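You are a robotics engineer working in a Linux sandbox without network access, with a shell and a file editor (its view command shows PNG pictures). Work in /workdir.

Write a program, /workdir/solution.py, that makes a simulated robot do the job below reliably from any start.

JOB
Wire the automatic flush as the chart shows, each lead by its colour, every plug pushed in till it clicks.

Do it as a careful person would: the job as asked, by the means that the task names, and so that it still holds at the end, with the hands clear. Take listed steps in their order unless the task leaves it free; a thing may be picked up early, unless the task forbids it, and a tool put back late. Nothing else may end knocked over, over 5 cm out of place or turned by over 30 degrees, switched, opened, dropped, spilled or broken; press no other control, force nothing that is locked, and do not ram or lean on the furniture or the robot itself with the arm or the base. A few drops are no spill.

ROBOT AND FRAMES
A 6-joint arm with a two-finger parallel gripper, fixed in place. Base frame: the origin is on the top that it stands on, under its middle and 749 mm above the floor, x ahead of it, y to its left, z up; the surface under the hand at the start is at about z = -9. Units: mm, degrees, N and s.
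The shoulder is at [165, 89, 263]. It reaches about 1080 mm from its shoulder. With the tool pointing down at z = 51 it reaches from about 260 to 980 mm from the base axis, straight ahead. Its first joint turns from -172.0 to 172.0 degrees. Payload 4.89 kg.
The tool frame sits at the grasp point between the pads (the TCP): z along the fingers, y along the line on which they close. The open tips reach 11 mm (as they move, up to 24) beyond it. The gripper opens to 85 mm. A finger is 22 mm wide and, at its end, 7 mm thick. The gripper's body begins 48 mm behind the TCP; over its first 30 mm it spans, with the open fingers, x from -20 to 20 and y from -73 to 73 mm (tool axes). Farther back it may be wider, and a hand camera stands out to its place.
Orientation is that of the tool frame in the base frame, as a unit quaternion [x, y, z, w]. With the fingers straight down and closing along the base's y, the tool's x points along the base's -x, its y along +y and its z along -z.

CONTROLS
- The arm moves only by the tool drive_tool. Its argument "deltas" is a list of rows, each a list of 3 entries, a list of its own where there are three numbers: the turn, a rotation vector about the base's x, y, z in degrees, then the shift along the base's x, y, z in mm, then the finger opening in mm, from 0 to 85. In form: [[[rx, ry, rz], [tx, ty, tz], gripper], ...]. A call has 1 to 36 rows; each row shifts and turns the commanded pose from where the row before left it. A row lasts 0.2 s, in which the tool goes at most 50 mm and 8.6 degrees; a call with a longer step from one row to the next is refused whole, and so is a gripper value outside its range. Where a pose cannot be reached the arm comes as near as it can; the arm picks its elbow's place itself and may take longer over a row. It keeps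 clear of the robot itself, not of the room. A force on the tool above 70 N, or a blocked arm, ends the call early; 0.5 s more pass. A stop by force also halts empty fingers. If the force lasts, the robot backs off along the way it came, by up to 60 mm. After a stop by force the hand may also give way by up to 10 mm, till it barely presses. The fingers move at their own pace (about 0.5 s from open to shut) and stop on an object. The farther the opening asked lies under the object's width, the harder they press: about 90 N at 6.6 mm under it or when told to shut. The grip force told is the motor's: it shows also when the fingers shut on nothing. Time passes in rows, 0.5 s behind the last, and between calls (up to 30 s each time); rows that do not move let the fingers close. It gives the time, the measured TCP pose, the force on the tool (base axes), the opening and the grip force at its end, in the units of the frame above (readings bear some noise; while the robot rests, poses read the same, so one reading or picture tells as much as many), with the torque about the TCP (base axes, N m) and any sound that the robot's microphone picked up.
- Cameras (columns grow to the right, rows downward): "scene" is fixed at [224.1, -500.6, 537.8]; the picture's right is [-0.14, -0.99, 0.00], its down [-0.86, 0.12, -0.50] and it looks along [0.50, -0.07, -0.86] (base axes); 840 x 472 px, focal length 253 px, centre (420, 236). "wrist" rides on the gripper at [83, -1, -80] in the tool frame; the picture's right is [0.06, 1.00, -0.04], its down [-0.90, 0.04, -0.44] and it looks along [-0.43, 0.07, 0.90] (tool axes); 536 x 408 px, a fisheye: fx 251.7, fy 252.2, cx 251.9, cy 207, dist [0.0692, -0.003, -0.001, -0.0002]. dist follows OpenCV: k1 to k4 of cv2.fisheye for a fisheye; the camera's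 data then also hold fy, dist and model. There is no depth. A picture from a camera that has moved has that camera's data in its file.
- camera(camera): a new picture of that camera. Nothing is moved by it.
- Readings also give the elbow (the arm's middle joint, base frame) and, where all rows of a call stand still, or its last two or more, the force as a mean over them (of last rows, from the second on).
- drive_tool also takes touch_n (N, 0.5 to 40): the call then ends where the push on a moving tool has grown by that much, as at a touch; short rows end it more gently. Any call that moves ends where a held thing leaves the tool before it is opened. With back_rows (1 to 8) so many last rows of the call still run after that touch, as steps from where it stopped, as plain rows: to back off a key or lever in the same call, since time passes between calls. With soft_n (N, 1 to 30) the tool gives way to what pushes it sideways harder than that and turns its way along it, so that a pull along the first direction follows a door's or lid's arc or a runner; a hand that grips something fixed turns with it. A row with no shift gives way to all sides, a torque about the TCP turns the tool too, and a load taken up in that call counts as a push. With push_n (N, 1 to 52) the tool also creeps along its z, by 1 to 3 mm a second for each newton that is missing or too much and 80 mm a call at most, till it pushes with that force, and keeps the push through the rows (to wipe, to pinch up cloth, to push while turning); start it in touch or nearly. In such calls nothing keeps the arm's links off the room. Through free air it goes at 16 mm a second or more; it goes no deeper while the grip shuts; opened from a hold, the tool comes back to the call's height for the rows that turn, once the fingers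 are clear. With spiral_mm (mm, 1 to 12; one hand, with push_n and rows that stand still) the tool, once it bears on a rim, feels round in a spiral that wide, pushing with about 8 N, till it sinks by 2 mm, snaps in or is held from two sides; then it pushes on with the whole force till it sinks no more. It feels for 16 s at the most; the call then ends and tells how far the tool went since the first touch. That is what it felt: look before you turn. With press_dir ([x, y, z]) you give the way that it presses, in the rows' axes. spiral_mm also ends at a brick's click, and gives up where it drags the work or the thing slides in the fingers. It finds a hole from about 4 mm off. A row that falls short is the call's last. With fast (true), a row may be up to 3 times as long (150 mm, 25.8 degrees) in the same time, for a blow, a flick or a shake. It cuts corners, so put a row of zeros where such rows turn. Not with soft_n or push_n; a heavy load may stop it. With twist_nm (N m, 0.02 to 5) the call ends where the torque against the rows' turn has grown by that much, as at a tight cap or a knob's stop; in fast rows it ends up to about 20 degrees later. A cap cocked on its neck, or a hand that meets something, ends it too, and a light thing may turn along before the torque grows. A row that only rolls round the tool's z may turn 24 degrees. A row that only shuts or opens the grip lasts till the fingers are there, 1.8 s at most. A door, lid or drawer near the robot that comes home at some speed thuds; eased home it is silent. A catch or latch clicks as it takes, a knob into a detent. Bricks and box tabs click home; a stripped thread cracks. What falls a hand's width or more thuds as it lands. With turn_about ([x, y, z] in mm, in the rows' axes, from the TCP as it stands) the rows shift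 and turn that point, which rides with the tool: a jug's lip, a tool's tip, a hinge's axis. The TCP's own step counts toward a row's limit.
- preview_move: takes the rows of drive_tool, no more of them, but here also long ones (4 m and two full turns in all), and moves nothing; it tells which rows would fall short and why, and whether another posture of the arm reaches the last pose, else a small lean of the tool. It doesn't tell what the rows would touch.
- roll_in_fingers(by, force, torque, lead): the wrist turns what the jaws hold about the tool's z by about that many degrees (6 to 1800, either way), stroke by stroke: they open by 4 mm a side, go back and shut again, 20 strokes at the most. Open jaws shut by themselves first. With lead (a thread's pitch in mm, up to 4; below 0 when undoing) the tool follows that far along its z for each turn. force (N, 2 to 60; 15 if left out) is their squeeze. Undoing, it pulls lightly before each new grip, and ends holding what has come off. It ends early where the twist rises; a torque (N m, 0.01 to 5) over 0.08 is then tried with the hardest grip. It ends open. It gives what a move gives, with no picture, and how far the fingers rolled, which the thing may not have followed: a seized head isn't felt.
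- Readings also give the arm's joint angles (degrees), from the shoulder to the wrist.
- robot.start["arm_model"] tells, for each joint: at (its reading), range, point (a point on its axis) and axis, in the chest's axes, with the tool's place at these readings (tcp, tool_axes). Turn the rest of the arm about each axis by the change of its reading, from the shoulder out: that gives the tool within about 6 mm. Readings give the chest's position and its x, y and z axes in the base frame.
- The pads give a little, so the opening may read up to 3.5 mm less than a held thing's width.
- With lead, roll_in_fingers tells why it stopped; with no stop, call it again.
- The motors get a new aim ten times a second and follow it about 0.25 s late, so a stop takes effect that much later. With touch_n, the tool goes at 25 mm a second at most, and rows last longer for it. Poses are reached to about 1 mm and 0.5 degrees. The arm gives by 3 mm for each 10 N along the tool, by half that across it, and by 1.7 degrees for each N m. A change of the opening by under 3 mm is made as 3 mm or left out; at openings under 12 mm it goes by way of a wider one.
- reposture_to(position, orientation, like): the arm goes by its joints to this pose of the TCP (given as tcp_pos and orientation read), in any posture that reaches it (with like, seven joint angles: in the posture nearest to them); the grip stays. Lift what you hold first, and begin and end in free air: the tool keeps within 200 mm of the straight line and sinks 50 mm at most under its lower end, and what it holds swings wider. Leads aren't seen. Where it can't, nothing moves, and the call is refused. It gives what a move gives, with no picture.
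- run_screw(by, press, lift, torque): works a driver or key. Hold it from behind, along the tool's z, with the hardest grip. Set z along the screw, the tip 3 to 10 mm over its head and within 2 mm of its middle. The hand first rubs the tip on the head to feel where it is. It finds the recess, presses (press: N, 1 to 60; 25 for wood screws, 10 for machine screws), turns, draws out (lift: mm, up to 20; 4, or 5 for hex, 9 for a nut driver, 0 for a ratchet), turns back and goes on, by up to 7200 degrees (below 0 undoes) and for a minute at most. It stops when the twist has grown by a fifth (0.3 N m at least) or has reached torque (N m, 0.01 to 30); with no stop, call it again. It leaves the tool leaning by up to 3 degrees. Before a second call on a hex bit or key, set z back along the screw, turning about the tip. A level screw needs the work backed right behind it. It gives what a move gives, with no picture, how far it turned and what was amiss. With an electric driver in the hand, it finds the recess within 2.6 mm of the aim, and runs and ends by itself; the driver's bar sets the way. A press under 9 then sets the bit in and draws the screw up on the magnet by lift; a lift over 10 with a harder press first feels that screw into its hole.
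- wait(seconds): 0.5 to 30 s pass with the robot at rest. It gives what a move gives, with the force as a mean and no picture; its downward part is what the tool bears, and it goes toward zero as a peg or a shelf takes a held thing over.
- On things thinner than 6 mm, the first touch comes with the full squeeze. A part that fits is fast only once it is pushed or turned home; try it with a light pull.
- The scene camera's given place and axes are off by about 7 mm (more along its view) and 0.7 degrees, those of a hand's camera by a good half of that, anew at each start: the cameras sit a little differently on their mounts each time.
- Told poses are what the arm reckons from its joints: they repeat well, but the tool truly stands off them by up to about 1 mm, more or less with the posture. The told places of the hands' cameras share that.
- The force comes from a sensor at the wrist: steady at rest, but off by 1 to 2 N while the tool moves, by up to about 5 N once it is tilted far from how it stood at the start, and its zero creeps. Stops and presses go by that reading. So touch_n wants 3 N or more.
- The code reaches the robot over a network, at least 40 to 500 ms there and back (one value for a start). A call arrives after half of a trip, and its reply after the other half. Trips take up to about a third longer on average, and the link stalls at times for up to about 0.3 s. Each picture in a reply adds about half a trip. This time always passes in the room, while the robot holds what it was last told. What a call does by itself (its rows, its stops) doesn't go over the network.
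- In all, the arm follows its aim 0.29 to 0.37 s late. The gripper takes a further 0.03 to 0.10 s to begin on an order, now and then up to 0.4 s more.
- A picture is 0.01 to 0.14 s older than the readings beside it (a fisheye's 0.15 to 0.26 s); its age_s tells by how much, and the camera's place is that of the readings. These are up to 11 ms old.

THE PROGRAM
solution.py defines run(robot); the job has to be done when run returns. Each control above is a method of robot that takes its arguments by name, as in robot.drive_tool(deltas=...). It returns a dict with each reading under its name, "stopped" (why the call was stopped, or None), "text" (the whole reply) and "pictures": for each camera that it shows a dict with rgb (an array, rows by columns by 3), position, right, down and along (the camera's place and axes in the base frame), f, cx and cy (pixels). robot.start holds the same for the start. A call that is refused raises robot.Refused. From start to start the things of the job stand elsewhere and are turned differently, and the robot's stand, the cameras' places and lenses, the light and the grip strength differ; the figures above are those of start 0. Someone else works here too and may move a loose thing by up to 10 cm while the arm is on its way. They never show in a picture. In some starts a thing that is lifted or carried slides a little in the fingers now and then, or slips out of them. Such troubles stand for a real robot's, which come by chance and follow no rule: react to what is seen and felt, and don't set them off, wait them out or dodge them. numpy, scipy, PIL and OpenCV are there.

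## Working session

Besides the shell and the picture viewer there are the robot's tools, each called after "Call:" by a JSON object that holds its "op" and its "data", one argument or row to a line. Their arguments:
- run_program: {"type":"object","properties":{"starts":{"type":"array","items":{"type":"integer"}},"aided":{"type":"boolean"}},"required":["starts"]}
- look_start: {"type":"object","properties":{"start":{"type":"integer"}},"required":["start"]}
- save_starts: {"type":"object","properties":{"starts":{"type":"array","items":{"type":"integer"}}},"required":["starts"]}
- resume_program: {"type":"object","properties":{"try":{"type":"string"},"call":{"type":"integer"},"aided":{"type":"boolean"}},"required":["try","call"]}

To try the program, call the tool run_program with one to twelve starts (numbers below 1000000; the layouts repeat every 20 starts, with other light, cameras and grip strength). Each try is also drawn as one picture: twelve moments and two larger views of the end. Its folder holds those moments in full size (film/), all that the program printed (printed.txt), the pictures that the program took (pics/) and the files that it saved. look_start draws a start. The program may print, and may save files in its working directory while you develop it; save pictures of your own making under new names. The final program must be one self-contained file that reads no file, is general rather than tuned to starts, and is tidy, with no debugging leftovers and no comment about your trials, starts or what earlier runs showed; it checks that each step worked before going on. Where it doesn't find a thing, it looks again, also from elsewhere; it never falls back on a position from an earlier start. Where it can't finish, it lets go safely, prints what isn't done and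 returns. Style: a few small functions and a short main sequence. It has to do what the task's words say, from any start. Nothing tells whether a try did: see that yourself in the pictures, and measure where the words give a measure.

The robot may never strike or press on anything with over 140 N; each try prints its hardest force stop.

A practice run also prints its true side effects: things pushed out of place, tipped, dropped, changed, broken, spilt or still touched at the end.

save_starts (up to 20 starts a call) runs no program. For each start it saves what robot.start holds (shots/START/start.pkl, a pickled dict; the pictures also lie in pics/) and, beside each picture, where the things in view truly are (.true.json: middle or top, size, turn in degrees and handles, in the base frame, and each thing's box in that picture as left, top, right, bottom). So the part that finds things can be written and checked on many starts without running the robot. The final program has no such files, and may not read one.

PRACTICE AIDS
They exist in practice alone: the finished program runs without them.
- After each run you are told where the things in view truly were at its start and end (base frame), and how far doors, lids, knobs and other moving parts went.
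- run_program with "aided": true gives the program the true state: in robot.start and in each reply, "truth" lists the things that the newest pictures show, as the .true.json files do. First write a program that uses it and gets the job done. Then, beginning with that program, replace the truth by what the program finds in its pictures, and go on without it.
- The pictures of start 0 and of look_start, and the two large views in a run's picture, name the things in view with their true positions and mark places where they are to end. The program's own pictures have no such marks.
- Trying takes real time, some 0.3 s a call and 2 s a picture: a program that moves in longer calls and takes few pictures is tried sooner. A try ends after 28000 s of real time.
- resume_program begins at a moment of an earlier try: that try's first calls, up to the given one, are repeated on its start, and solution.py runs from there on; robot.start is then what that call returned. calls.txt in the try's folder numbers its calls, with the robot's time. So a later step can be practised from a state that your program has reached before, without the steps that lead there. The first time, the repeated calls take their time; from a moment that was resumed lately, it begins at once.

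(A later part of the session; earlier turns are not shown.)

```bash
cd /workdir; cat build.sh; wc -l src/*.py; cat src/10_base.py
```

```text
#!/bin/sh
cd /workdir
if [ "$1" = final ]; then cat src/[0-9]*.py | grep -v '# dbg$' > solution.py; else cat src/[0-9]*.py $1 src/debug.py > solution.py; fi
python -m py_compile solution.py
  216 src/10_base.py
   74 src/20_board.py
   86 src/30_sockets.py
   76 src/40_chart.py
  184 src/50_leads.py
  116 src/60_grasp.py
  123 src/70_insert.py
   58 src/80_main.py
   36 src/debug.py
   12 src/t_survey.py
  981 total
"""Wire the automatic flush: find the board, read the chart, plug in every lead until it clicks."""
from dataclasses import dataclass
from functools import cache, partial
from itertools import permutations, product

import cv2
import numpy as np
from scipy import ndimage
from scipy.optimize import least_squares
from scipy.spatial.transform import Rotation

UP = np.array([0.0, 0.0, 1.0])
# Hue, its spread, and the saturation at which a pixel counts fully.
COLOURS = {"red": (0, 22, 0.42), "yellow": (48, 22, 0.46), "green": (138, 42, 0.33), "blue": (222, 32, 0.42)}
# A plug's proportions, in mm at a port spacing of 48 mm.
PORT_SPACING, RADIUS, HALF_BODY, PIN, RELIEF, CORD = 48.0, 7.0, 13.0, 9.0, 10.3, 4.0


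class Stuck(Exception):
    """The job cannot go on."""


def heading(degrees):
    return np.array([np.cos(np.radians(degrees)), np.sin(np.radians(degrees)), 0.0])


def bearing(vector):
    return float(np.degrees(np.arctan2(vector[1], vector[0])))


def wrap(degrees):
    return (degrees + 180.0) % 360.0 - 180.0


def at_height(point, z):
    return np.array([point[0], point[1], z], float)


# ---------------------------------------------------------------- the arm

FINGERS_DOWN = Rotation.from_euler("y", 180, degrees=True)
FIRST_AXIS = np.array([60.0, 0.0, 263.0])
SIDE_OFFSET, WRIST_OFFSET, HAND_LENGTH, ARM_LENGTH = 133.0, 100.0, 242.0, 817.0
WRIST_LIMIT, MAST_SIDES = 172.0, (-113.0, 50.0)


def attitude(yaw, pitch=0.0, roll=0.0):
    """Tool facing `yaw` with the camera behind it; pitch swings the fingers ahead, roll to the left."""
    return Rotation.from_euler("ZXY", [yaw, roll, -pitch], degrees=True) * FINGERS_DOWN


def posture(position, angles):
    """The first joint's angle at a pose, and how much length the arm has to spare there."""
    wrist = position - attitude(*angles).apply(UP) * HAND_LENGTH - FIRST_AXIS
    ahead = np.sqrt(max(wrist[0] ** 2 + wrist[1] ** 2 - SIDE_OFFSET ** 2, 1.0))
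    return bearing(wrist) - bearing([ahead, SIDE_OFFSET]), ARM_LENGTH - np.hypot(ahead - WRIST_OFFSET, wrist[2])


def reachable(position, angles=(0, 0, 0)):
    first_joint, spare = posture(position, angles)
    return MAST_SIDES[0] < first_joint < MAST_SIDES[1] and 10 < spare < 620


def tip_length(opening):
    """How far the finger tips reach beyond the TCP."""
    return float(np.sqrt(57.5 ** 2 - (opening / 2 - 5.5) ** 2) - 32.7)


class Arm:
    def __init__(self, robot):
        self.robot, self.state = robot, robot.start
        self.opening = 85.0
        self.mount_error = np.zeros(6)
        camera = robot.start["pictures"]["wrist"]
        self.eye, self.gaze = self.rotation.inv().apply([camera["position"] - self.position, camera["along"]])

    @property
    def position(self):
        return np.array(self.state["tcp_pos"], float)

    @property
    def rotation(self):
        return Rotation.from_quat(self.state["orientation"])

    @property
    def angles(self):
        """Yaw, pitch and roll; the yaw counts whole turns as the last joint does."""
        yaw, roll, pitch = (self.rotation * FINGERS_DOWN.inv()).as_euler("ZXY", degrees=True)
        joints = self.state["joint angles"]
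        return np.array([joints[0] - joints[-1] + wrap(yaw - joints[0] + joints[-1]), -pitch, roll])

    @property
    def force(self):
        return np.array(self.state.get("mean force", self.state["ft_force"]), float)

    @property
    def holding(self):
        return self.opening == 0 and self.state["width"] > 0.2

    @property
    def heard_click(self):
        return any(sound in str(self.state.get("heard")) for sound in ("snap", "click"))

    def drive(self, steps, **options):
        rows = [[[float(a) for a in turn], [float(a) for a in shift], float(self.opening)] for turn, shift in steps]
        for first in range(0, len(rows), 36):
            self.state = self.robot.drive_tool(deltas=rows[first:first + 36], **options)
            if self.state["stopped"]:
                return False
        return True

    def shift(self, offset, step=25.0, **options):
        count = max(1, int(np.ceil(np.linalg.norm(offset) / step)))
        return self.drive([(np.zeros(3), np.asarray(offset) / count)] * count, **options)

    def grip(self, opening):
        self.opening = opening
        self.shift(np.zeros(3))
        return self.state["width"]

    def move(self, position, yaw, pitch=0.0, roll=0.0, step=45.0, within=3.0, **options):
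        """Go straight to a pose, turning the way that the last joint allows."""
        middle = posture(position, (yaw, pitch, roll))[0]
        goal = np.array([middle + np.clip(wrap(yaw - middle), -WRIST_LIMIT, WRIST_LIMIT), pitch, roll])
        for _ in range(3):
            start, offset = self.angles, position - self.position
            count = int(max(np.linalg.norm(offset) / step, np.abs(goal - start).sum() / 8.4)) + 1
            way = [attitude(*angles) for angles in np.linspace(start, goal, count + 1)]
            if not self.drive([((b * a.inv()).as_rotvec(degrees=True), offset / count)
                               for a, b in zip(way, way[1:])], **options):
                return False
            if np.linalg.norm(position - self.position) < within:
                return True
        return np.linalg.norm(position - self.position) < 3.0

    def look(self):
        return View(self.robot.camera(camera="wrist")["pictures"]["wrist"], self.rotation, self.mount_error)

    def look_from(self, position, yaw, pitch=0.0, roll=0.0):
        """A picture from a pose, or from as near to it as the arm reaches."""
        while posture(position, (yaw, pitch, roll))[1] < 15:
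            position = position - 10 * heading(bearing(position - FIRST_AXIS))
        self.move(position, yaw, pitch, roll)
        self.shift(np.zeros(3))
        return self.look()

    def look_at(self, target, distance, yaw, pitch=0.0, roll=0.0):
        return self.look_from(target - attitude(yaw, pitch, roll).apply(self.eye + distance * self.gaze),
                              yaw, pitch, roll)


# ---------------------------------------------------------------- pictures

class View:
    """A white-balanced fisheye picture and the place that it was taken from."""

    def __init__(self, picture, tool, mount_error):
        self.picture, self.tool = picture, tool
        self.focal = np.array([picture["f"], picture["fy"]])
        self.centre = np.array([picture["cx"], picture["cy"]])
        rgb = np.asarray(picture["rgb"], np.float32)
        grey = rgb.mean(axis=2)
        self.rgb = rgb / np.median(rgb[grey >= np.percentile(grey, 65)], axis=0)
        self.correct(mount_error)

    def correct(self, mount_error):
        """Allow for the camera sitting off its told place: a shift and a turn in the tool's axes."""
        told = Rotation.from_matrix(np.array([self.picture[name] for name in ("right", "down", "along")]).T)
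        self.position = self.picture["position"] + self.tool.apply(mount_error[:3])
        self.axes = (Rotation.from_rotvec(self.tool.apply(mount_error[3:]), degrees=True) * told).as_matrix()

    def stretch(self, angle):
        return 1 + sum(k * angle ** (2 * n + 2) for n, k in enumerate(self.picture["dist"]))

    def project(self, points):
        local = (points - self.position) @ self.axes
        radius = np.hypot(local[..., 0], local[..., 1]) + 1e-9
        angle = np.minimum(np.arctan2(radius, local[..., 2]), 1.6)
        return self.centre + self.focal * local[..., :2] * (angle * self.stretch(angle) / radius)[..., None]

    def ray(self, pixels):
        flat = (pixels - self.centre) / self.focal
        angle = radius = np.linalg.norm(flat, axis=-1, keepdims=True) + 1e-9
        for _ in range(8):
            angle = radius / self.stretch(angle)
        return np.concatenate([flat * np.sin(angle) / radius, np.cos(angle)], axis=-1) @ self.axes.T

    def on_plane(self, pixel, point, normal):
        ray = self.ray(pixel)
        return self.position + ray * ((point - self.position) @ normal) / (ray @ normal)

    def sample(self, points, image=None):
        """The picture's values at a grid of points."""
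        pixels = self.project(points).astype(np.float32)
        return cv2.remap(self.rgb if image is None else image, pixels[..., 0], pixels[..., 1], cv2.INTER_LINEAR)


def grid(origin, across, down, columns, rows):
    return origin + columns[None, :, None] * across + rows[:, None, None] * down


def span(half, step):
    return np.arange(-half, half + step / 2, step)


def hue_and_saturation(rgb):
    hue = cv2.cvtColor(rgb, cv2.COLOR_RGB2HSV)[..., 0]
    return hue, np.ptp(rgb, axis=2) / (rgb.max(axis=2) + 0.06)


def colour_masks(rgb):
    hue, saturation = hue_and_saturation(rgb)
    return {colour: np.clip(1.5 * saturation / full - 0.5, 0, 1) * (np.abs(wrap(hue - middle)) < spread)
            for colour, (middle, spread, full) in COLOURS.items()}
```

```bash
cd /workdir; cat src/50_leads.py
```

```text
# ---------------------------------------------------------------- the leads on the table

PLAIN = 1.1  # the likeness from which on a plug's outline is beyond doubt


@dataclass(eq=False)
class Plug:
    """`centre` is the middle of the coloured body; the pin points along `yaw`."""
    colour: str
    centre: np.ndarray
    yaw: float
    likeness: float = 0.0


def half_width(along):
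    """Half the width of a plug's coloured part, along it from the middle of its body."""
    return np.interp(along, [-HALF_BODY - RELIEF, -HALF_BODY - 0.1, -HALF_BODY, HALF_BODY, HALF_BODY + 0.1],
                     [CORD / 2, RADIUS / 2, RADIUS, RADIUS, 0])


@cache
def plug_pattern():
    """Points on and around a plug, weighted by whether its colour belongs there; a full match gives 1.4."""
    along, across = (axis.ravel() for axis in np.meshgrid(np.arange(-29.5, 20), span(10.5, 1.0)))
    outside = np.abs(across) - half_width(along)
    zones = (((outside < 0) & (along > -HALF_BODY), 1.0), ((outside < 0) & (along < -HALF_BODY), 0.4),
             ((along > HALF_BODY + 0.5) & (outside < 6), -0.4),
             ((outside > 0.4) & (outside < 4.5) & (along < HALF_BODY) & (along > -22), -0.5))
    weights = sum(zone * total / zone.sum() for zone, total in zones)
    return np.c_[along, across][weights != 0], weights[weights != 0]


def likeness(colour_at, centres, yaw, scale):
    """How much like a plug the colour looks around each centre."""
    shape, weights = plug_pattern()
    return colour_at(centres[:, None] + scale * shape @ [heading(yaw), heading(yaw + 90)]) @ weights


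def free_sockets(board, colour=None):
    return [socket for socket in board.sockets if not socket.plugged and colour in (None, socket.colour)]


def used_sockets(board, colour=None):
    return [socket for socket in board.sockets if socket.plugged and colour in (None, socket.colour)]


class Tabletop:
    """The table before the board as one view shows it, a millimetre to the pixel, and the loose plugs on it."""
    WIDE, DEEP = 560, 520

    def __init__(self, view, board):
        self.view, self.board = view, board
        self.points = grid(board.point(0, 0, RADIUS), *board.axes[:2], span(self.WIDE, 1.0), np.arange(self.DEEP))
        rgb = view.sample(self.points)
        self.rgb = rgb  # dbg
        self.masks = colour_masks(rgb)
        self.coloured = sum(self.masks.values())
        self.bare = (self.coloured < 0.3) & (rgb.mean(axis=2) > 0.4)
        for mask in self.masks.values():
            mask[:3] = 0
            bulky = cv2.erode(np.uint8(mask > 0.3), np.ones((31, 31)))
            mask[cv2.dilate(bulky, np.ones((65, 65))) > 0] = 0
        self.plugs = [plug for colour in COLOURS if free_sockets(board, colour) for plug in self.find_plugs(colour)]

    def at(self, image, points):
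        local = self.board.local(points)
        return ndimage.map_coordinates(image, [local[..., 1], local[..., 0] + self.WIDE], np.float32, order=1)

    def flatten(self, point, height=RADIUS):
        """The point just above the table that is in line with the camera and a given one."""
        return self.view.on_plane(self.view.project(point), self.board.point(0, 0, height), UP)

    def bridged(self, colour):
        """A colour's mask, carried on under the cords that cross it."""
        mask = self.masks[colour]
        crossed = cv2.dilate(self.coloured - mask, np.ones((5, 5))) > 0.3
        disc = cv2.getStructuringElement(cv2.MORPH_ELLIPSE, (15, 15))
        return np.where(crossed, cv2.morphologyEx(mask, cv2.MORPH_CLOSE, disc), mask)

    def find_plugs(self, colour):
        mask, board, plugs = self.bridged(colour), self.board, []
        match = partial(likeness, partial(self.at, mask), scale=board.scale)
        seeds = self.points[::2, ::2][cv2.blur(mask, (9, 9))[::2, ::2] > 0.72]
        for socket, out in product(used_sockets(board, colour), range(0, 60, 8)):
            seeds = seeds[np.linalg.norm(seeds - self.flatten(socket.position + out * board.axes[1]), axis=1) > 14]
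        seeds, yaws = seeds[::len(seeds) // 1500 + 1], np.arange(0.0, 360.0, 10.0)
        scores = np.array([match(seeds, yaw) for yaw in yaws])
        while len(plugs) < len(free_sockets(board, colour)) and scores.max(initial=0) > 0.85:
            turn, seed = np.unravel_index(scores.argmax(), scores.shape)
            near = grid(seeds[seed], *board.axes[:2], span(2, 0.4), span(2, 0.4)).reshape(-1, 3)
            turns = yaws[turn] + span(9, 1.0)
            fine = np.array([match(near, yaw) for yaw in turns])
            weights = np.exp((fine - fine.max()) / 0.005)
            centre, yaw = np.average(near, 0, weights.sum(axis=0)), np.average(turns, 0, weights.sum(axis=1))
            plugs.append(Plug(colour, centre, yaw, fine.max()))
            scores[:, (np.abs((seeds - centre) @ heading(yaw)) < 22)
                   & (np.abs((seeds - centre) @ heading(yaw + 90)) < 9)] = 0
        return plugs

    def follow_cord(self, plug):
        """Places along a plug's cord: the point on the table, the cord's direction, the way to the plug."""
        mask = cv2.GaussianBlur(self.masks[plug.colour], (0, 0), 1.5)
        point, yaw = plug.centre - 20 * heading(plug.yaw), plug.yaw + 180
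        for length in range(25, 450, 5):
            turns = yaw + span(33, 3.0)
            rays = point + np.array([heading(turn) for turn in turns])[:, None] * np.arange(3, 16)[:, None]
            scores = self.at(mask, rays).mean(axis=1) - 0.002 * np.abs(turns - yaw)
            if scores.max() < 0.04:
                return
            yaw = turns[scores.argmax()]
            point = point + 5 * heading(yaw)
            yield self.flatten(point, CORD / 2) - CORD / 2 * UP, yaw, length

    def cord_ends(self):
        """Where the cords of half-plugged leads are lost from sight, in place of their hidden plugs."""
        board = self.board
        for socket in used_sockets(board):
            if free_sockets(board, socket.colour):
                start = Plug(socket.colour, self.flatten(socket.position + 25 * board.axes[1]), board.yaw)
                for point, yaw, _ in list(self.follow_cord(start))[20:][-1:]:
                    yield Plug(socket.colour, self.flatten(point + CORD / 2 * UP), yaw)

    def others(self, plug):
        """A mask of all the loose plugs but one, with their pins."""
        mask = np.zeros_like(self.coloured)
        for other in set(self.plugs) - {plug}:
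            offset = (self.points - other.centre) / self.board.scale
            along, across = offset @ heading(other.yaw), offset @ heading(other.yaw + 90)
            mask[(np.abs(across) < np.maximum(half_width(along), 3)) & (np.abs(along - 2) < HALF_BODY + PIN - 2)] = 1
        return mask

    def tethered(self, but=None):
        """A mask of the leads that hang from a socket."""
        return sum((self.masks[colour] for colour in COLOURS if colour != but and used_sockets(self.board, colour)),
                   np.zeros_like(self.coloured))

    def room(self):
        """How far each pixel is from anything but bare table."""
        return cv2.distanceTransform(np.uint8(ndimage.median_filter(self.bare, 3)), cv2.DIST_L2, 3)

    def beside(self, image, point, yaw, along, across):
        """How many square millimetres of a mask lie in two strips, one on either side of a line."""
        sides = np.r_[np.arange(*across), -np.arange(*across)]
        return np.sum(self.at(image, grid(point, heading(yaw), heading(yaw + 90), np.arange(*along), sides)) > 0.3)


def overview(arm, board, turn=0):
    """The table from above, from the first of several places that shows a loose plug plainly."""
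    places, tops = [(0, 120), (0, 280), (220, 120), (-220, 120), (380, 240), (-380, 240)], []
    for right, out in np.roll(places, -turn, axis=0):
        if reachable(board.point(right, out, 330)):
            top = Tabletop(arm.look_from(board.point(right, out, 330), board.yaw, -10), board)
            print('seen', [(p.colour, *board.local(p.centre)[:2].round(), round(wrap(p.yaw - board.yaw)), round(p.likeness, 2)) for p in top.plugs])  # dbg
            if any(plug.likeness > PLAIN for plug in top.plugs):
                return top
            top.plugs = top.plugs or list(top.cord_ends())
            tops.append(top)
    if not tops:
        raise Stuck("the table before the board is out of reach")
    return max(tops, key=lambda top: max((plug.likeness for plug in top.plugs), default=-1))


def close_up(arm, board, plug):
    """A near view of a plug, and the plug as that shows it; None if it isn't there."""
    right, out, _ = board.local(plug.centre)
    top = Tabletop(arm.look_from(board.point(right, max(out - 55, 45), 145), board.yaw), board)
    return top, min((seen for seen in top.plugs
                     if seen.colour == plug.colour and np.linalg.norm(seen.centre - plug.centre) < 40),
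                    key=lambda seen: np.linalg.norm(seen.centre - plug.centre), default=None)


def feel_table(arm, board):
    """Set the board's frame at the table's height, by a touch on a bare spot."""
    top = overview(arm, board)
    spots = np.array(list(filter(reachable, top.points[100:280:10, 360:-360:10].reshape(-1, 3))))
    spot = spots[top.at(top.room(), spots).argmax()]
    arm.opening = 20.0
    if not arm.move(spot + 45 * UP, board.yaw) or arm.shift(-60 * UP, 2.0, touch_n=4):
        raise Stuck("the table was not felt")
    print('table', arm.position[2] - tip_length(arm.opening), 'guess', board.origin[2])  # dbg
    board.origin[2] = arm.position[2] - tip_length(arm.opening)
    arm.shift(100 * UP)
```

```bash
cd /workdir; cat src/60_grasp.py
```

```text
# ---------------------------------------------------------------- taking hold

GAP = 9.0  # how much wider than a plug the fingers open
NOSE = 21.5  # how far a plug's body stands out ahead of the TCP, so that the hand clears the cases
# The corners of the fingers, knuckles, gripper, camera and wrist in the tool's axes, from the finger tips.
HAND = np.array([(x, side * y, -z) for side in (-1, 1) for ends, y, z in (
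    ((-11, 11), 19, 0), ((-20, 20), 44, 45), ((-20, 20), 60, 75), ((-20, 20), 68, 100), ((-38, 103), 22, 88),
    ((-50, 50), 50, 270)) for x in ends], float)
LEANS = sorted(product((0, 12, -12, 25, -25), (0, 7, -7, 14, -14)), key=lambda lean: abs(lean[0]) + 2 * abs(lean[1]))


@dataclass
class Grasp:
    """Only a firm grasp is fit for plugging in; `cord` is the way from the fingers to the plug."""
    tips: np.ndarray
    angles: tuple
    width: float
    firm: bool = False
    cord: float = 0.0

    @property
    def position(self):
        return self.tips - attitude(*self.angles).apply(UP) * tip_length(self.width)


def hand_fits(board, grasp):
    """Whether the arm gets there, with the hand clear of the cases and of the plugs that stand in them."""
    _, out, up = board.local(grasp.tips + attitude(*grasp.angles).apply(HAND)).T
    if np.any(out < np.interp(up, (88, 100, 155, 165), (3, -9, -9, -70))):
        return False
    axes = np.array([heading(grasp.angles[0]), heading(grasp.angles[0] + 90)])
    standing = [socket.position + out * board.axes[1] for socket in used_sockets(board) for out in (15, 40)]
    return (reachable(grasp.position, grasp.angles)
            and not any(np.all(np.abs(axes @ (point - grasp.tips)) < (28, 52)) for point in standing))


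def firm_grasp(top, plug):
    """An upright grasp, deep on the plug's body; None unless the plug lies free."""
    board, width = top.board, 2 * RADIUS * top.board.scale
    tips = at_height(plug.centre - (NOSE - HALF_BODY * board.scale) * heading(plug.yaw), board.origin[2] + 1.6)
    grasp = Grasp(tips, (plug.yaw, 0, 0), width, firm=True)
    clutter = top.beside(top.coloured + top.others(plug), tips, plug.yaw, (-12, 28), (width / 2 + 2.5, width / 2 + 13))
    return grasp if clutter < 6 and hand_fits(board, grasp) else None


def holds(top, plug, least_cord):
    """Where the fingers have room: on the plug's upper half, above any loose cords, and then along its cord."""
    width, others = 2 * RADIUS * top.board.scale, top.others(plug)
    covered = top.beside(top.coloured - top.masks[plug.colour], plug.centre, plug.yaw, (-12, 12), (0.5, 4))
    fenced = top.beside(top.tethered(), plug.centre, plug.yaw, (-25, 15), (width / 2 + 3, width / 2 + 14))
    for ahead in (0, -7, 7, -13, 13) if covered < 6 and fenced < 12 and not least_cord else ():
        point = at_height(plug.centre + ahead * heading(plug.yaw), top.board.origin[2] + CORD + 0.3)
        if top.beside(others, point, plug.yaw, (-12, 13), (width / 2, width / 2 + 13)) < 3:
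            yield point, plug.yaw, width, 0
    clutter = top.coloured + others
    for point, yaw, length in top.follow_cord(plug):
        if length >= max(40, least_cord) and top.beside(clutter, point, yaw, (-12, 13), (6, 17)) < 12:
            yield point + 0.3 * UP, yaw + 180, CORD, length


def loose_grasp(top, plug, least_cord=0):
    """A grasp that will do to move a plug, leaning the hand if need be; None if there is none."""
    for point, yaw, width, cord in holds(top, plug, least_cord):
        for (pitch, roll), turn in product(LEANS, (0, 180)):
            angles = yaw + turn, pitch, roll / (2 if cord or abs(pitch) > 20 else 1)
            grasp = Grasp(point + 11 * abs(np.sin(np.radians(pitch))) * UP, angles, width, cord=cord)
            if hand_fits(top.board, grasp):
                return grasp
    return None


def take(arm, grasp):
    """Lower the open fingers with care and shut them; True if they hold something of the right width."""
    arm.opening, goal = max(grasp.width + GAP, 17.0), grasp.position
    if (arm.move(goal + 120 * UP, *grasp.angles) and arm.move(goal + 70 * UP, *grasp.angles)
            and arm.move(goal + 20 * UP, *grasp.angles, within=1.5, touch_n=5)):
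        arm.move(goal, *grasp.angles, step=2.5, within=1.2, touch_n=4)
    slack = 1.3 if grasp.firm else 4.0
    return abs(arm.position[2] - goal[2]) < slack and abs(arm.grip(0.0) - grasp.width) < slack and arm.holding


def free_place(top, plug, grasp):
    """Where to bring the TCP so that the plug, which trails behind the fingers, comes to lie in the open."""
    board, hand = top.board, grasp.position - at_height(grasp.tips, top.points[0, 0, 2])
    places = top.points[130:390:12, 130:-130:12].reshape(-1, 3)
    ways = np.linalg.norm(places - plug.centre, axis=1) + 1e-6
    ends = plug.centre + (places - plug.centre) * np.clip(1 - grasp.cord / ways, 0, 1)[:, None]
    crossed = top.at(top.tethered(but=plug.colour), np.linspace(grasp.tips, places, 150)).max(axis=0)
    room = top.room()
    merit = (np.minimum(top.at(room, ends), 40) + np.minimum(top.at(room, places), 25) - 20 * crossed
             + np.minimum(board.local(ends)[:, 1], 130) - 0.06 * ways
             + [1000 * reachable(place + hand, grasp.angles) for place in places])
    for socket in used_sockets(board, plug.colour):
        merit -= 2 * np.clip(np.linalg.norm(places - socket.position, axis=1) + grasp.cord - 400, 0, None)
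    return places[merit.argmax()] + hand


def lay_down(arm, place, angles):
    """Lift what the fingers hold over the hanging cords to a place, or as far as it will go, and lower it there."""
    if arm.move(at_height(arm.position, place[2] + 60), *arm.angles, touch_n=5):
        arm.move(place + 60 * UP, *angles, touch_n=5)
    if arm.holding and arm.move(at_height(arm.position, place[2] + 12), *arm.angles, touch_n=5):
        arm.move(at_height(arm.position, place[2] + 1), *arm.angles, step=2.5, touch_n=4)


def let_go(arm, board):
    """Open the fingers and rise with care; where a cord hangs on to them, give it slack and tip it off."""
    arm.grip(2 * RADIUS * board.scale + GAP)
    for swing in (0, 70, -70, 0):
        if arm.shift(UP * (300 - board.local(arm.position)[2]), touch_n=5):
            return
        right, out, up = board.local(arm.position)
        arm.move(board.point(right, max(out - 50, 90), max(up - 40, 110)), board.yaw + swing, 25, touch_n=12)
    raise Stuck("a cord has caught on the hand")
```

```bash
cd /workdir; cat src/70_insert.py src/80_main.py src/debug.py
```

```text
# ---------------------------------------------------------------- plugging in

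STIFFNESS = 3.0  # newtons for each millimetre that the arm is told to go into something
HARDEST_PUSH = 56.0
LOOSE = 3.5  # a plug that stands out by this much is not home
AIMS = ((0, 0), (0, 2.7), (0, -2.7), (2.7, 0), (-2.7, 0))


def facing(board, socket):
    """The tool's angles at a socket, with the least roll about the plug's axis at which the arm reaches it."""
    def spare(angles):
        return min(40, posture(socket.position - attitude(*angles).apply([-NOSE, 0, 19]), angles)[1])
    return max(((board.yaw, 0, roll) for roll in sorted(range(-40, 41, 5), key=abs)), key=spare)


def body_end(view, colour, rim, forward):
    """How far ahead of `rim` the top of a plug's body ends; None if no such plug shows there."""
    steps = span(16, 0.25)
    rgb = view.sample(grid(rim, forward, np.cross(UP, forward), steps, span(1.5, 0.5))).mean(axis=0, keepdims=True)
    if colour_masks(rgb)[colour][0, :16].mean() < 0.4:
        return None
    tint = rgb[0] / (rgb[0].sum(axis=1, keepdims=True) + 1e-6) - 1 / 3
    body = np.median(tint[:32], axis=0)
    return steps[np.cumsum(np.clip(tint @ body / (body @ body) - 0.6, -0.3, 0.15)).argmax()]


def carry(arm, board, goal, angles):
    """Lift the plug, draw it away from the board and bring it to a pose, stopping if its cord catches."""
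    right, out, _ = board.local(arm.position)
    start, height = arm.angles, board.local(goal)[2]
    return (arm.move(board.point(right, out, height), *start, touch_n=7)
            and (out > 100 or arm.move(board.point(right, 110, height), *start, touch_n=7))
            and arm.move(goal, *angles, touch_n=7) and arm.holding)


def push_home(arm, board):
    """Push in, yielding sideways, until the plug clicks or proves to be off the hole; True if it clicked."""
    forward, rest = heading(board.yaw), arm.force
    arm.shift(20 * forward, 2.0, touch_n=4)
    touched, clicked, push = arm.position, arm.heard_click, 0.0
    for _ in range(14):
        way = (arm.position - touched) @ forward
        if clicked or not arm.holding or way > PIN + 4 or push > (HARDEST_PUSH if way > 0.9 else 16):
            break
        sideways = arm.force - rest + ((rest - arm.force) @ forward) * forward
        arm.shift(2.6 * forward + 0.6 * sideways / STIFFNESS, 2.0)
        clicked, push = arm.heard_click, (rest - arm.force) @ forward
    if clicked:
        arm.shift(1.5 * forward)
    print('push', clicked, 'force', ((rest - arm.force) @ forward).round(1), 'touch', board.local(touched), 'end', board.local(arm.position))  # dbg
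    arm.shift(-forward * max(0.0, (rest - arm.force) @ forward - 2) / STIFFNESS, 4.0)
    return clicked or arm.heard_click


def insert(arm, board, seat, angles):
    """Offer the held plug to the socket, round about its middle if need be; True if it clicked home."""
    outward = board.axes[1]
    for aside, up in AIMS:
        if not (arm.holding and arm.move(seat + (aside, 17, up) @ board.axes, *angles, within=1.0, touch_n=25)):
            break
        if push_home(arm, board):
            return True
        arm.shift(outward * (17 - (arm.position - seat) @ outward), 4.0)
    arm.shift(10 * outward + 18 * UP, touch_n=7)
    arm.shift(70 * outward, touch_n=7)
    return False


def plug_in(arm, board, socket):
    """Carry the plug just taken to a socket, see that it still sits right in the fingers, and insert it."""
    depth = arm.position[2] - board.origin[2] - RADIUS * board.scale
    angles, outward = facing(board, socket), board.axes[1]
    seat = socket.position - attitude(*angles).apply([-NOSE, 0, depth])
    if not carry(arm, board, seat + 90 * outward + 18 * UP, angles):
        return False
    rim = arm.position + arm.rotation.apply([-NOSE, 0, depth - RADIUS * board.scale])
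    slid = body_end(arm.look(), socket.colour, rim, -outward)
    print('nose', slid, 'depth', depth, 'roll', angles[2], 'seat', board.local(seat))  # dbg
    return (slid is not None and abs(slid) < 4.5 and arm.move(seat + 19 * outward + 18 * UP, *angles, touch_n=7)
            and insert(arm, board, seat, angles))


def choose_socket(top, plug):
    """Of a lead's free sockets, the one that neither drags its other plug along nor hangs over it."""
    mates = [other.centre for other in top.plugs if other.colour == plug.colour and other is not plug] or [plug.centre]
    return min(free_sockets(top.board, plug.colour),
               key=lambda socket: abs(np.linalg.norm(socket.position - mates[0]) - 220))


def standing_out(arm, board, socket):
    """By how much the plug in a socket stands out, from a picture; None if there is no plug."""
    gaps = np.arange(-3, 14, 0.5)
    centres = socket.position + np.outer(gaps + HALF_BODY * board.scale, board.axes[1])
    found = []
    for aside in (0, 45, -45):
        view = arm.look_from(socket.position + (aside, 25, 125) @ board.axes, *facing(board, socket))
        scores = likeness(lambda at: colour_masks(view.sample(at))[socket.colour], centres, board.yaw, board.scale)
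        print('gap', board.sockets.index(socket), gaps[scores.argmax()], scores.max().round(2))  # dbg
        if scores.max() > 0.7:
            found.append(gaps[scores > scores.max() - 0.03].mean())
            if found[-1] < LOOSE:
                break
    return min(found, default=None)


def check_sockets(arm, board):
    """Look at every socket: note those that are empty, and push home any plug that hangs in one."""
    for socket in board.sockets:
        gap = standing_out(arm, board, socket)
        socket.plugged = socket.plugged and gap is not None and gap < LOOSE
        if gap is not None and not socket.plugged:
            angles = facing(board, socket)
            tips = socket.position + attitude(*angles).apply([NOSE + gap, 0, 6])
            grasp = Grasp(tips, angles, 2 * RADIUS * board.scale, firm=True)
            socket.plugged = take(arm, grasp) and push_home(arm, board)
            if arm.holding and not socket.plugged:
                socket.plugged = insert(arm, board, grasp.position - gap * board.axes[1], angles)
            if arm.holding and not socket.plugged:
                lay_down(arm, board.point(0.8 * board.local(tips)[0], 160, 26), (board.yaw, 0, 0))
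            let_go(arm, board)
    arm.shift(UP * (300 - board.local(arm.position)[2]))


# ---------------------------------------------------------------- the job

def next_plug(top, setbacks):
    """First a lead that is begun, then plugs that lie against the board, then the nearest that lies free."""
    def effort(plug):
        out = top.board.local(plug.centre)[1]
        hindrance = 0 if firm_grasp(top, plug) else 1000 if not loose_grasp(top, plug) else 90 if out > 70 else -200
        return (out + hindrance - 500 * len(used_sockets(top.board, plug.colour))
                + 80 * setbacks[plug.colour] + 150 * (plug.likeness < PLAIN))
    return min(top.plugs, key=effort)


def handle_plug(arm, board, top, plug, setbacks):
    """Plug one plug in, or else lay it where it is easier to take; True if it went in."""
    socket, least_cord = choose_socket(top, plug), (0, 0, 40, 0, 90)[setbacks % 5]
    near, seen = close_up(arm, board, plug)
    grasp = seen and (firm_grasp(near, seen) or loose_grasp(near, seen, least_cord))
    if not grasp and (seen or setbacks):
        grasp = loose_grasp(top, plug, max(40, least_cord))
    print('plug', seen and (seen.colour, board.local(seen.centre)[:2], wrap(seen.yaw - board.yaw), int(100 * seen.likeness)), grasp and (grasp.angles[1:], grasp.firm, grasp.cord), 'to', board.sockets.index(socket))  # dbg
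    if not grasp:
        return False
    if take(arm, grasp):
        socket.plugged = grasp.firm and plug_in(arm, board, socket)
        if arm.holding and not socket.plugged:
            lay_down(arm, free_place(top, plug, grasp), (arm.angles[0], *grasp.angles[1:]))
    let_go(arm, board)
    return socket.plugged


def wire(arm, board):
    _pickle.dump({**vars(board), 'sockets': [vars(s) for s in board.sockets], 'mount': arm.mount_error}, open('board.pkl', 'wb'))  # dbg
    setbacks = dict.fromkeys(COLOURS, 0)
    for _ in range(22):
        top = overview(arm, board, max(0, sum(setbacks.values()) - 5))
        if top.plugs:
            plug = next_plug(top, setbacks)
            setbacks[plug.colour] += 1
            if handle_plug(arm, board, top, plug, setbacks[plug.colour] - 1):
                setbacks = dict.fromkeys(COLOURS, 0)
            print('RESULT', plug.colour, not setbacks[plug.colour], ''.join(str(int(s.plugged)) for s in board.sockets), arm.state['time_s'])  # dbg
        if not free_sockets(board) or not any(plug.likeness > PLAIN for plug in top.plugs):
            check_sockets(arm, board)
        if not free_sockets(board):
            return
    raise Stuck("some plugs would not go in")


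def run(robot):
    arm = Arm(robot)
    try:
        board = find_board(arm)
        read_chart(arm, board, find_sockets(arm, board))
        feel_table(arm, board)
        wire(arm, board)
        print("All eight plugs have clicked home.")
    except (Stuck, robot.Refused) as reason:
        print("The wiring is not done:", reason)


# ---- development log
import pickle as _pickle
_STD=('stopped', 'text', 'time_s', 'tcp_pos', 'orientation', 'ft_force', 'torque', 'width', 'gripper_force', 'joint angles', 'elbow', "joints allow a turn about the tool's z of", 'chest position', 'chest axes', 'truth', 'pictures','mean force')
_LOG=None
import builtins as _b, sys as _sys
def print(*a):
    np.set_printoptions(precision=2,suppress=True,linewidth=200,legacy='1.25')
    if _LOG: _b.print('##',*a,file=_LOG,flush=True)
    else: _b.print(*a)
class _Spy:
    def __init__(s,r): s.r=r; s.start=r.start; s.n=0; s.last=r.start; s.pics=[]; s.Refused=r.Refused
    def __getattr__(s,name):
        def call(**kw):
            r=getattr(s.r,name)(**kw); s.n+=1
            f=_sys._getframe(1); who=[]
            while f and f.f_code.co_name!='run': who.append(f.f_code.co_name); f=f.f_back
            who='/'.join(w for w in who[::-1] if w!='drive')
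            if name=='camera':
                p=dict(r['pictures'][kw['camera']]); p.pop('rgb')
                s.pics.append(dict(n=s.n,who=who,cam=kw['camera'],pic=p,state={k:v for k,v in s.last.items() if k not in('pictures','text','truth')},truth=r.get('truth')))
                _pickle.dump(s.pics,open('views.pkl','wb'))
                _b.print(s.n,'PIC',len(s.pics)-1,who,file=_LOG,flush=True)
            elif 'tcp_pos' in r:
                s.last=r
                _b.print(s.n,who,r['time_s'],r['tcp_pos'],'q7',r['joint angles'][-1],'F',r.get('mean force',r['ft_force']),'T',r['torque'] if 'push' in who else '','w',r['width'],(r['stopped'] or '')[:60],{k:r[k] for k in r if k not in _STD and not k.startswith('stopped')} or '',file=_LOG,flush=True)
            return r
        return call
_run=run
def run(robot):
    global _LOG
    _LOG=open('log.txt','w')
    try: _run(_Spy(robot))
    except Exception:
        import traceback; print('CRASH',traceback.format_exc())
```

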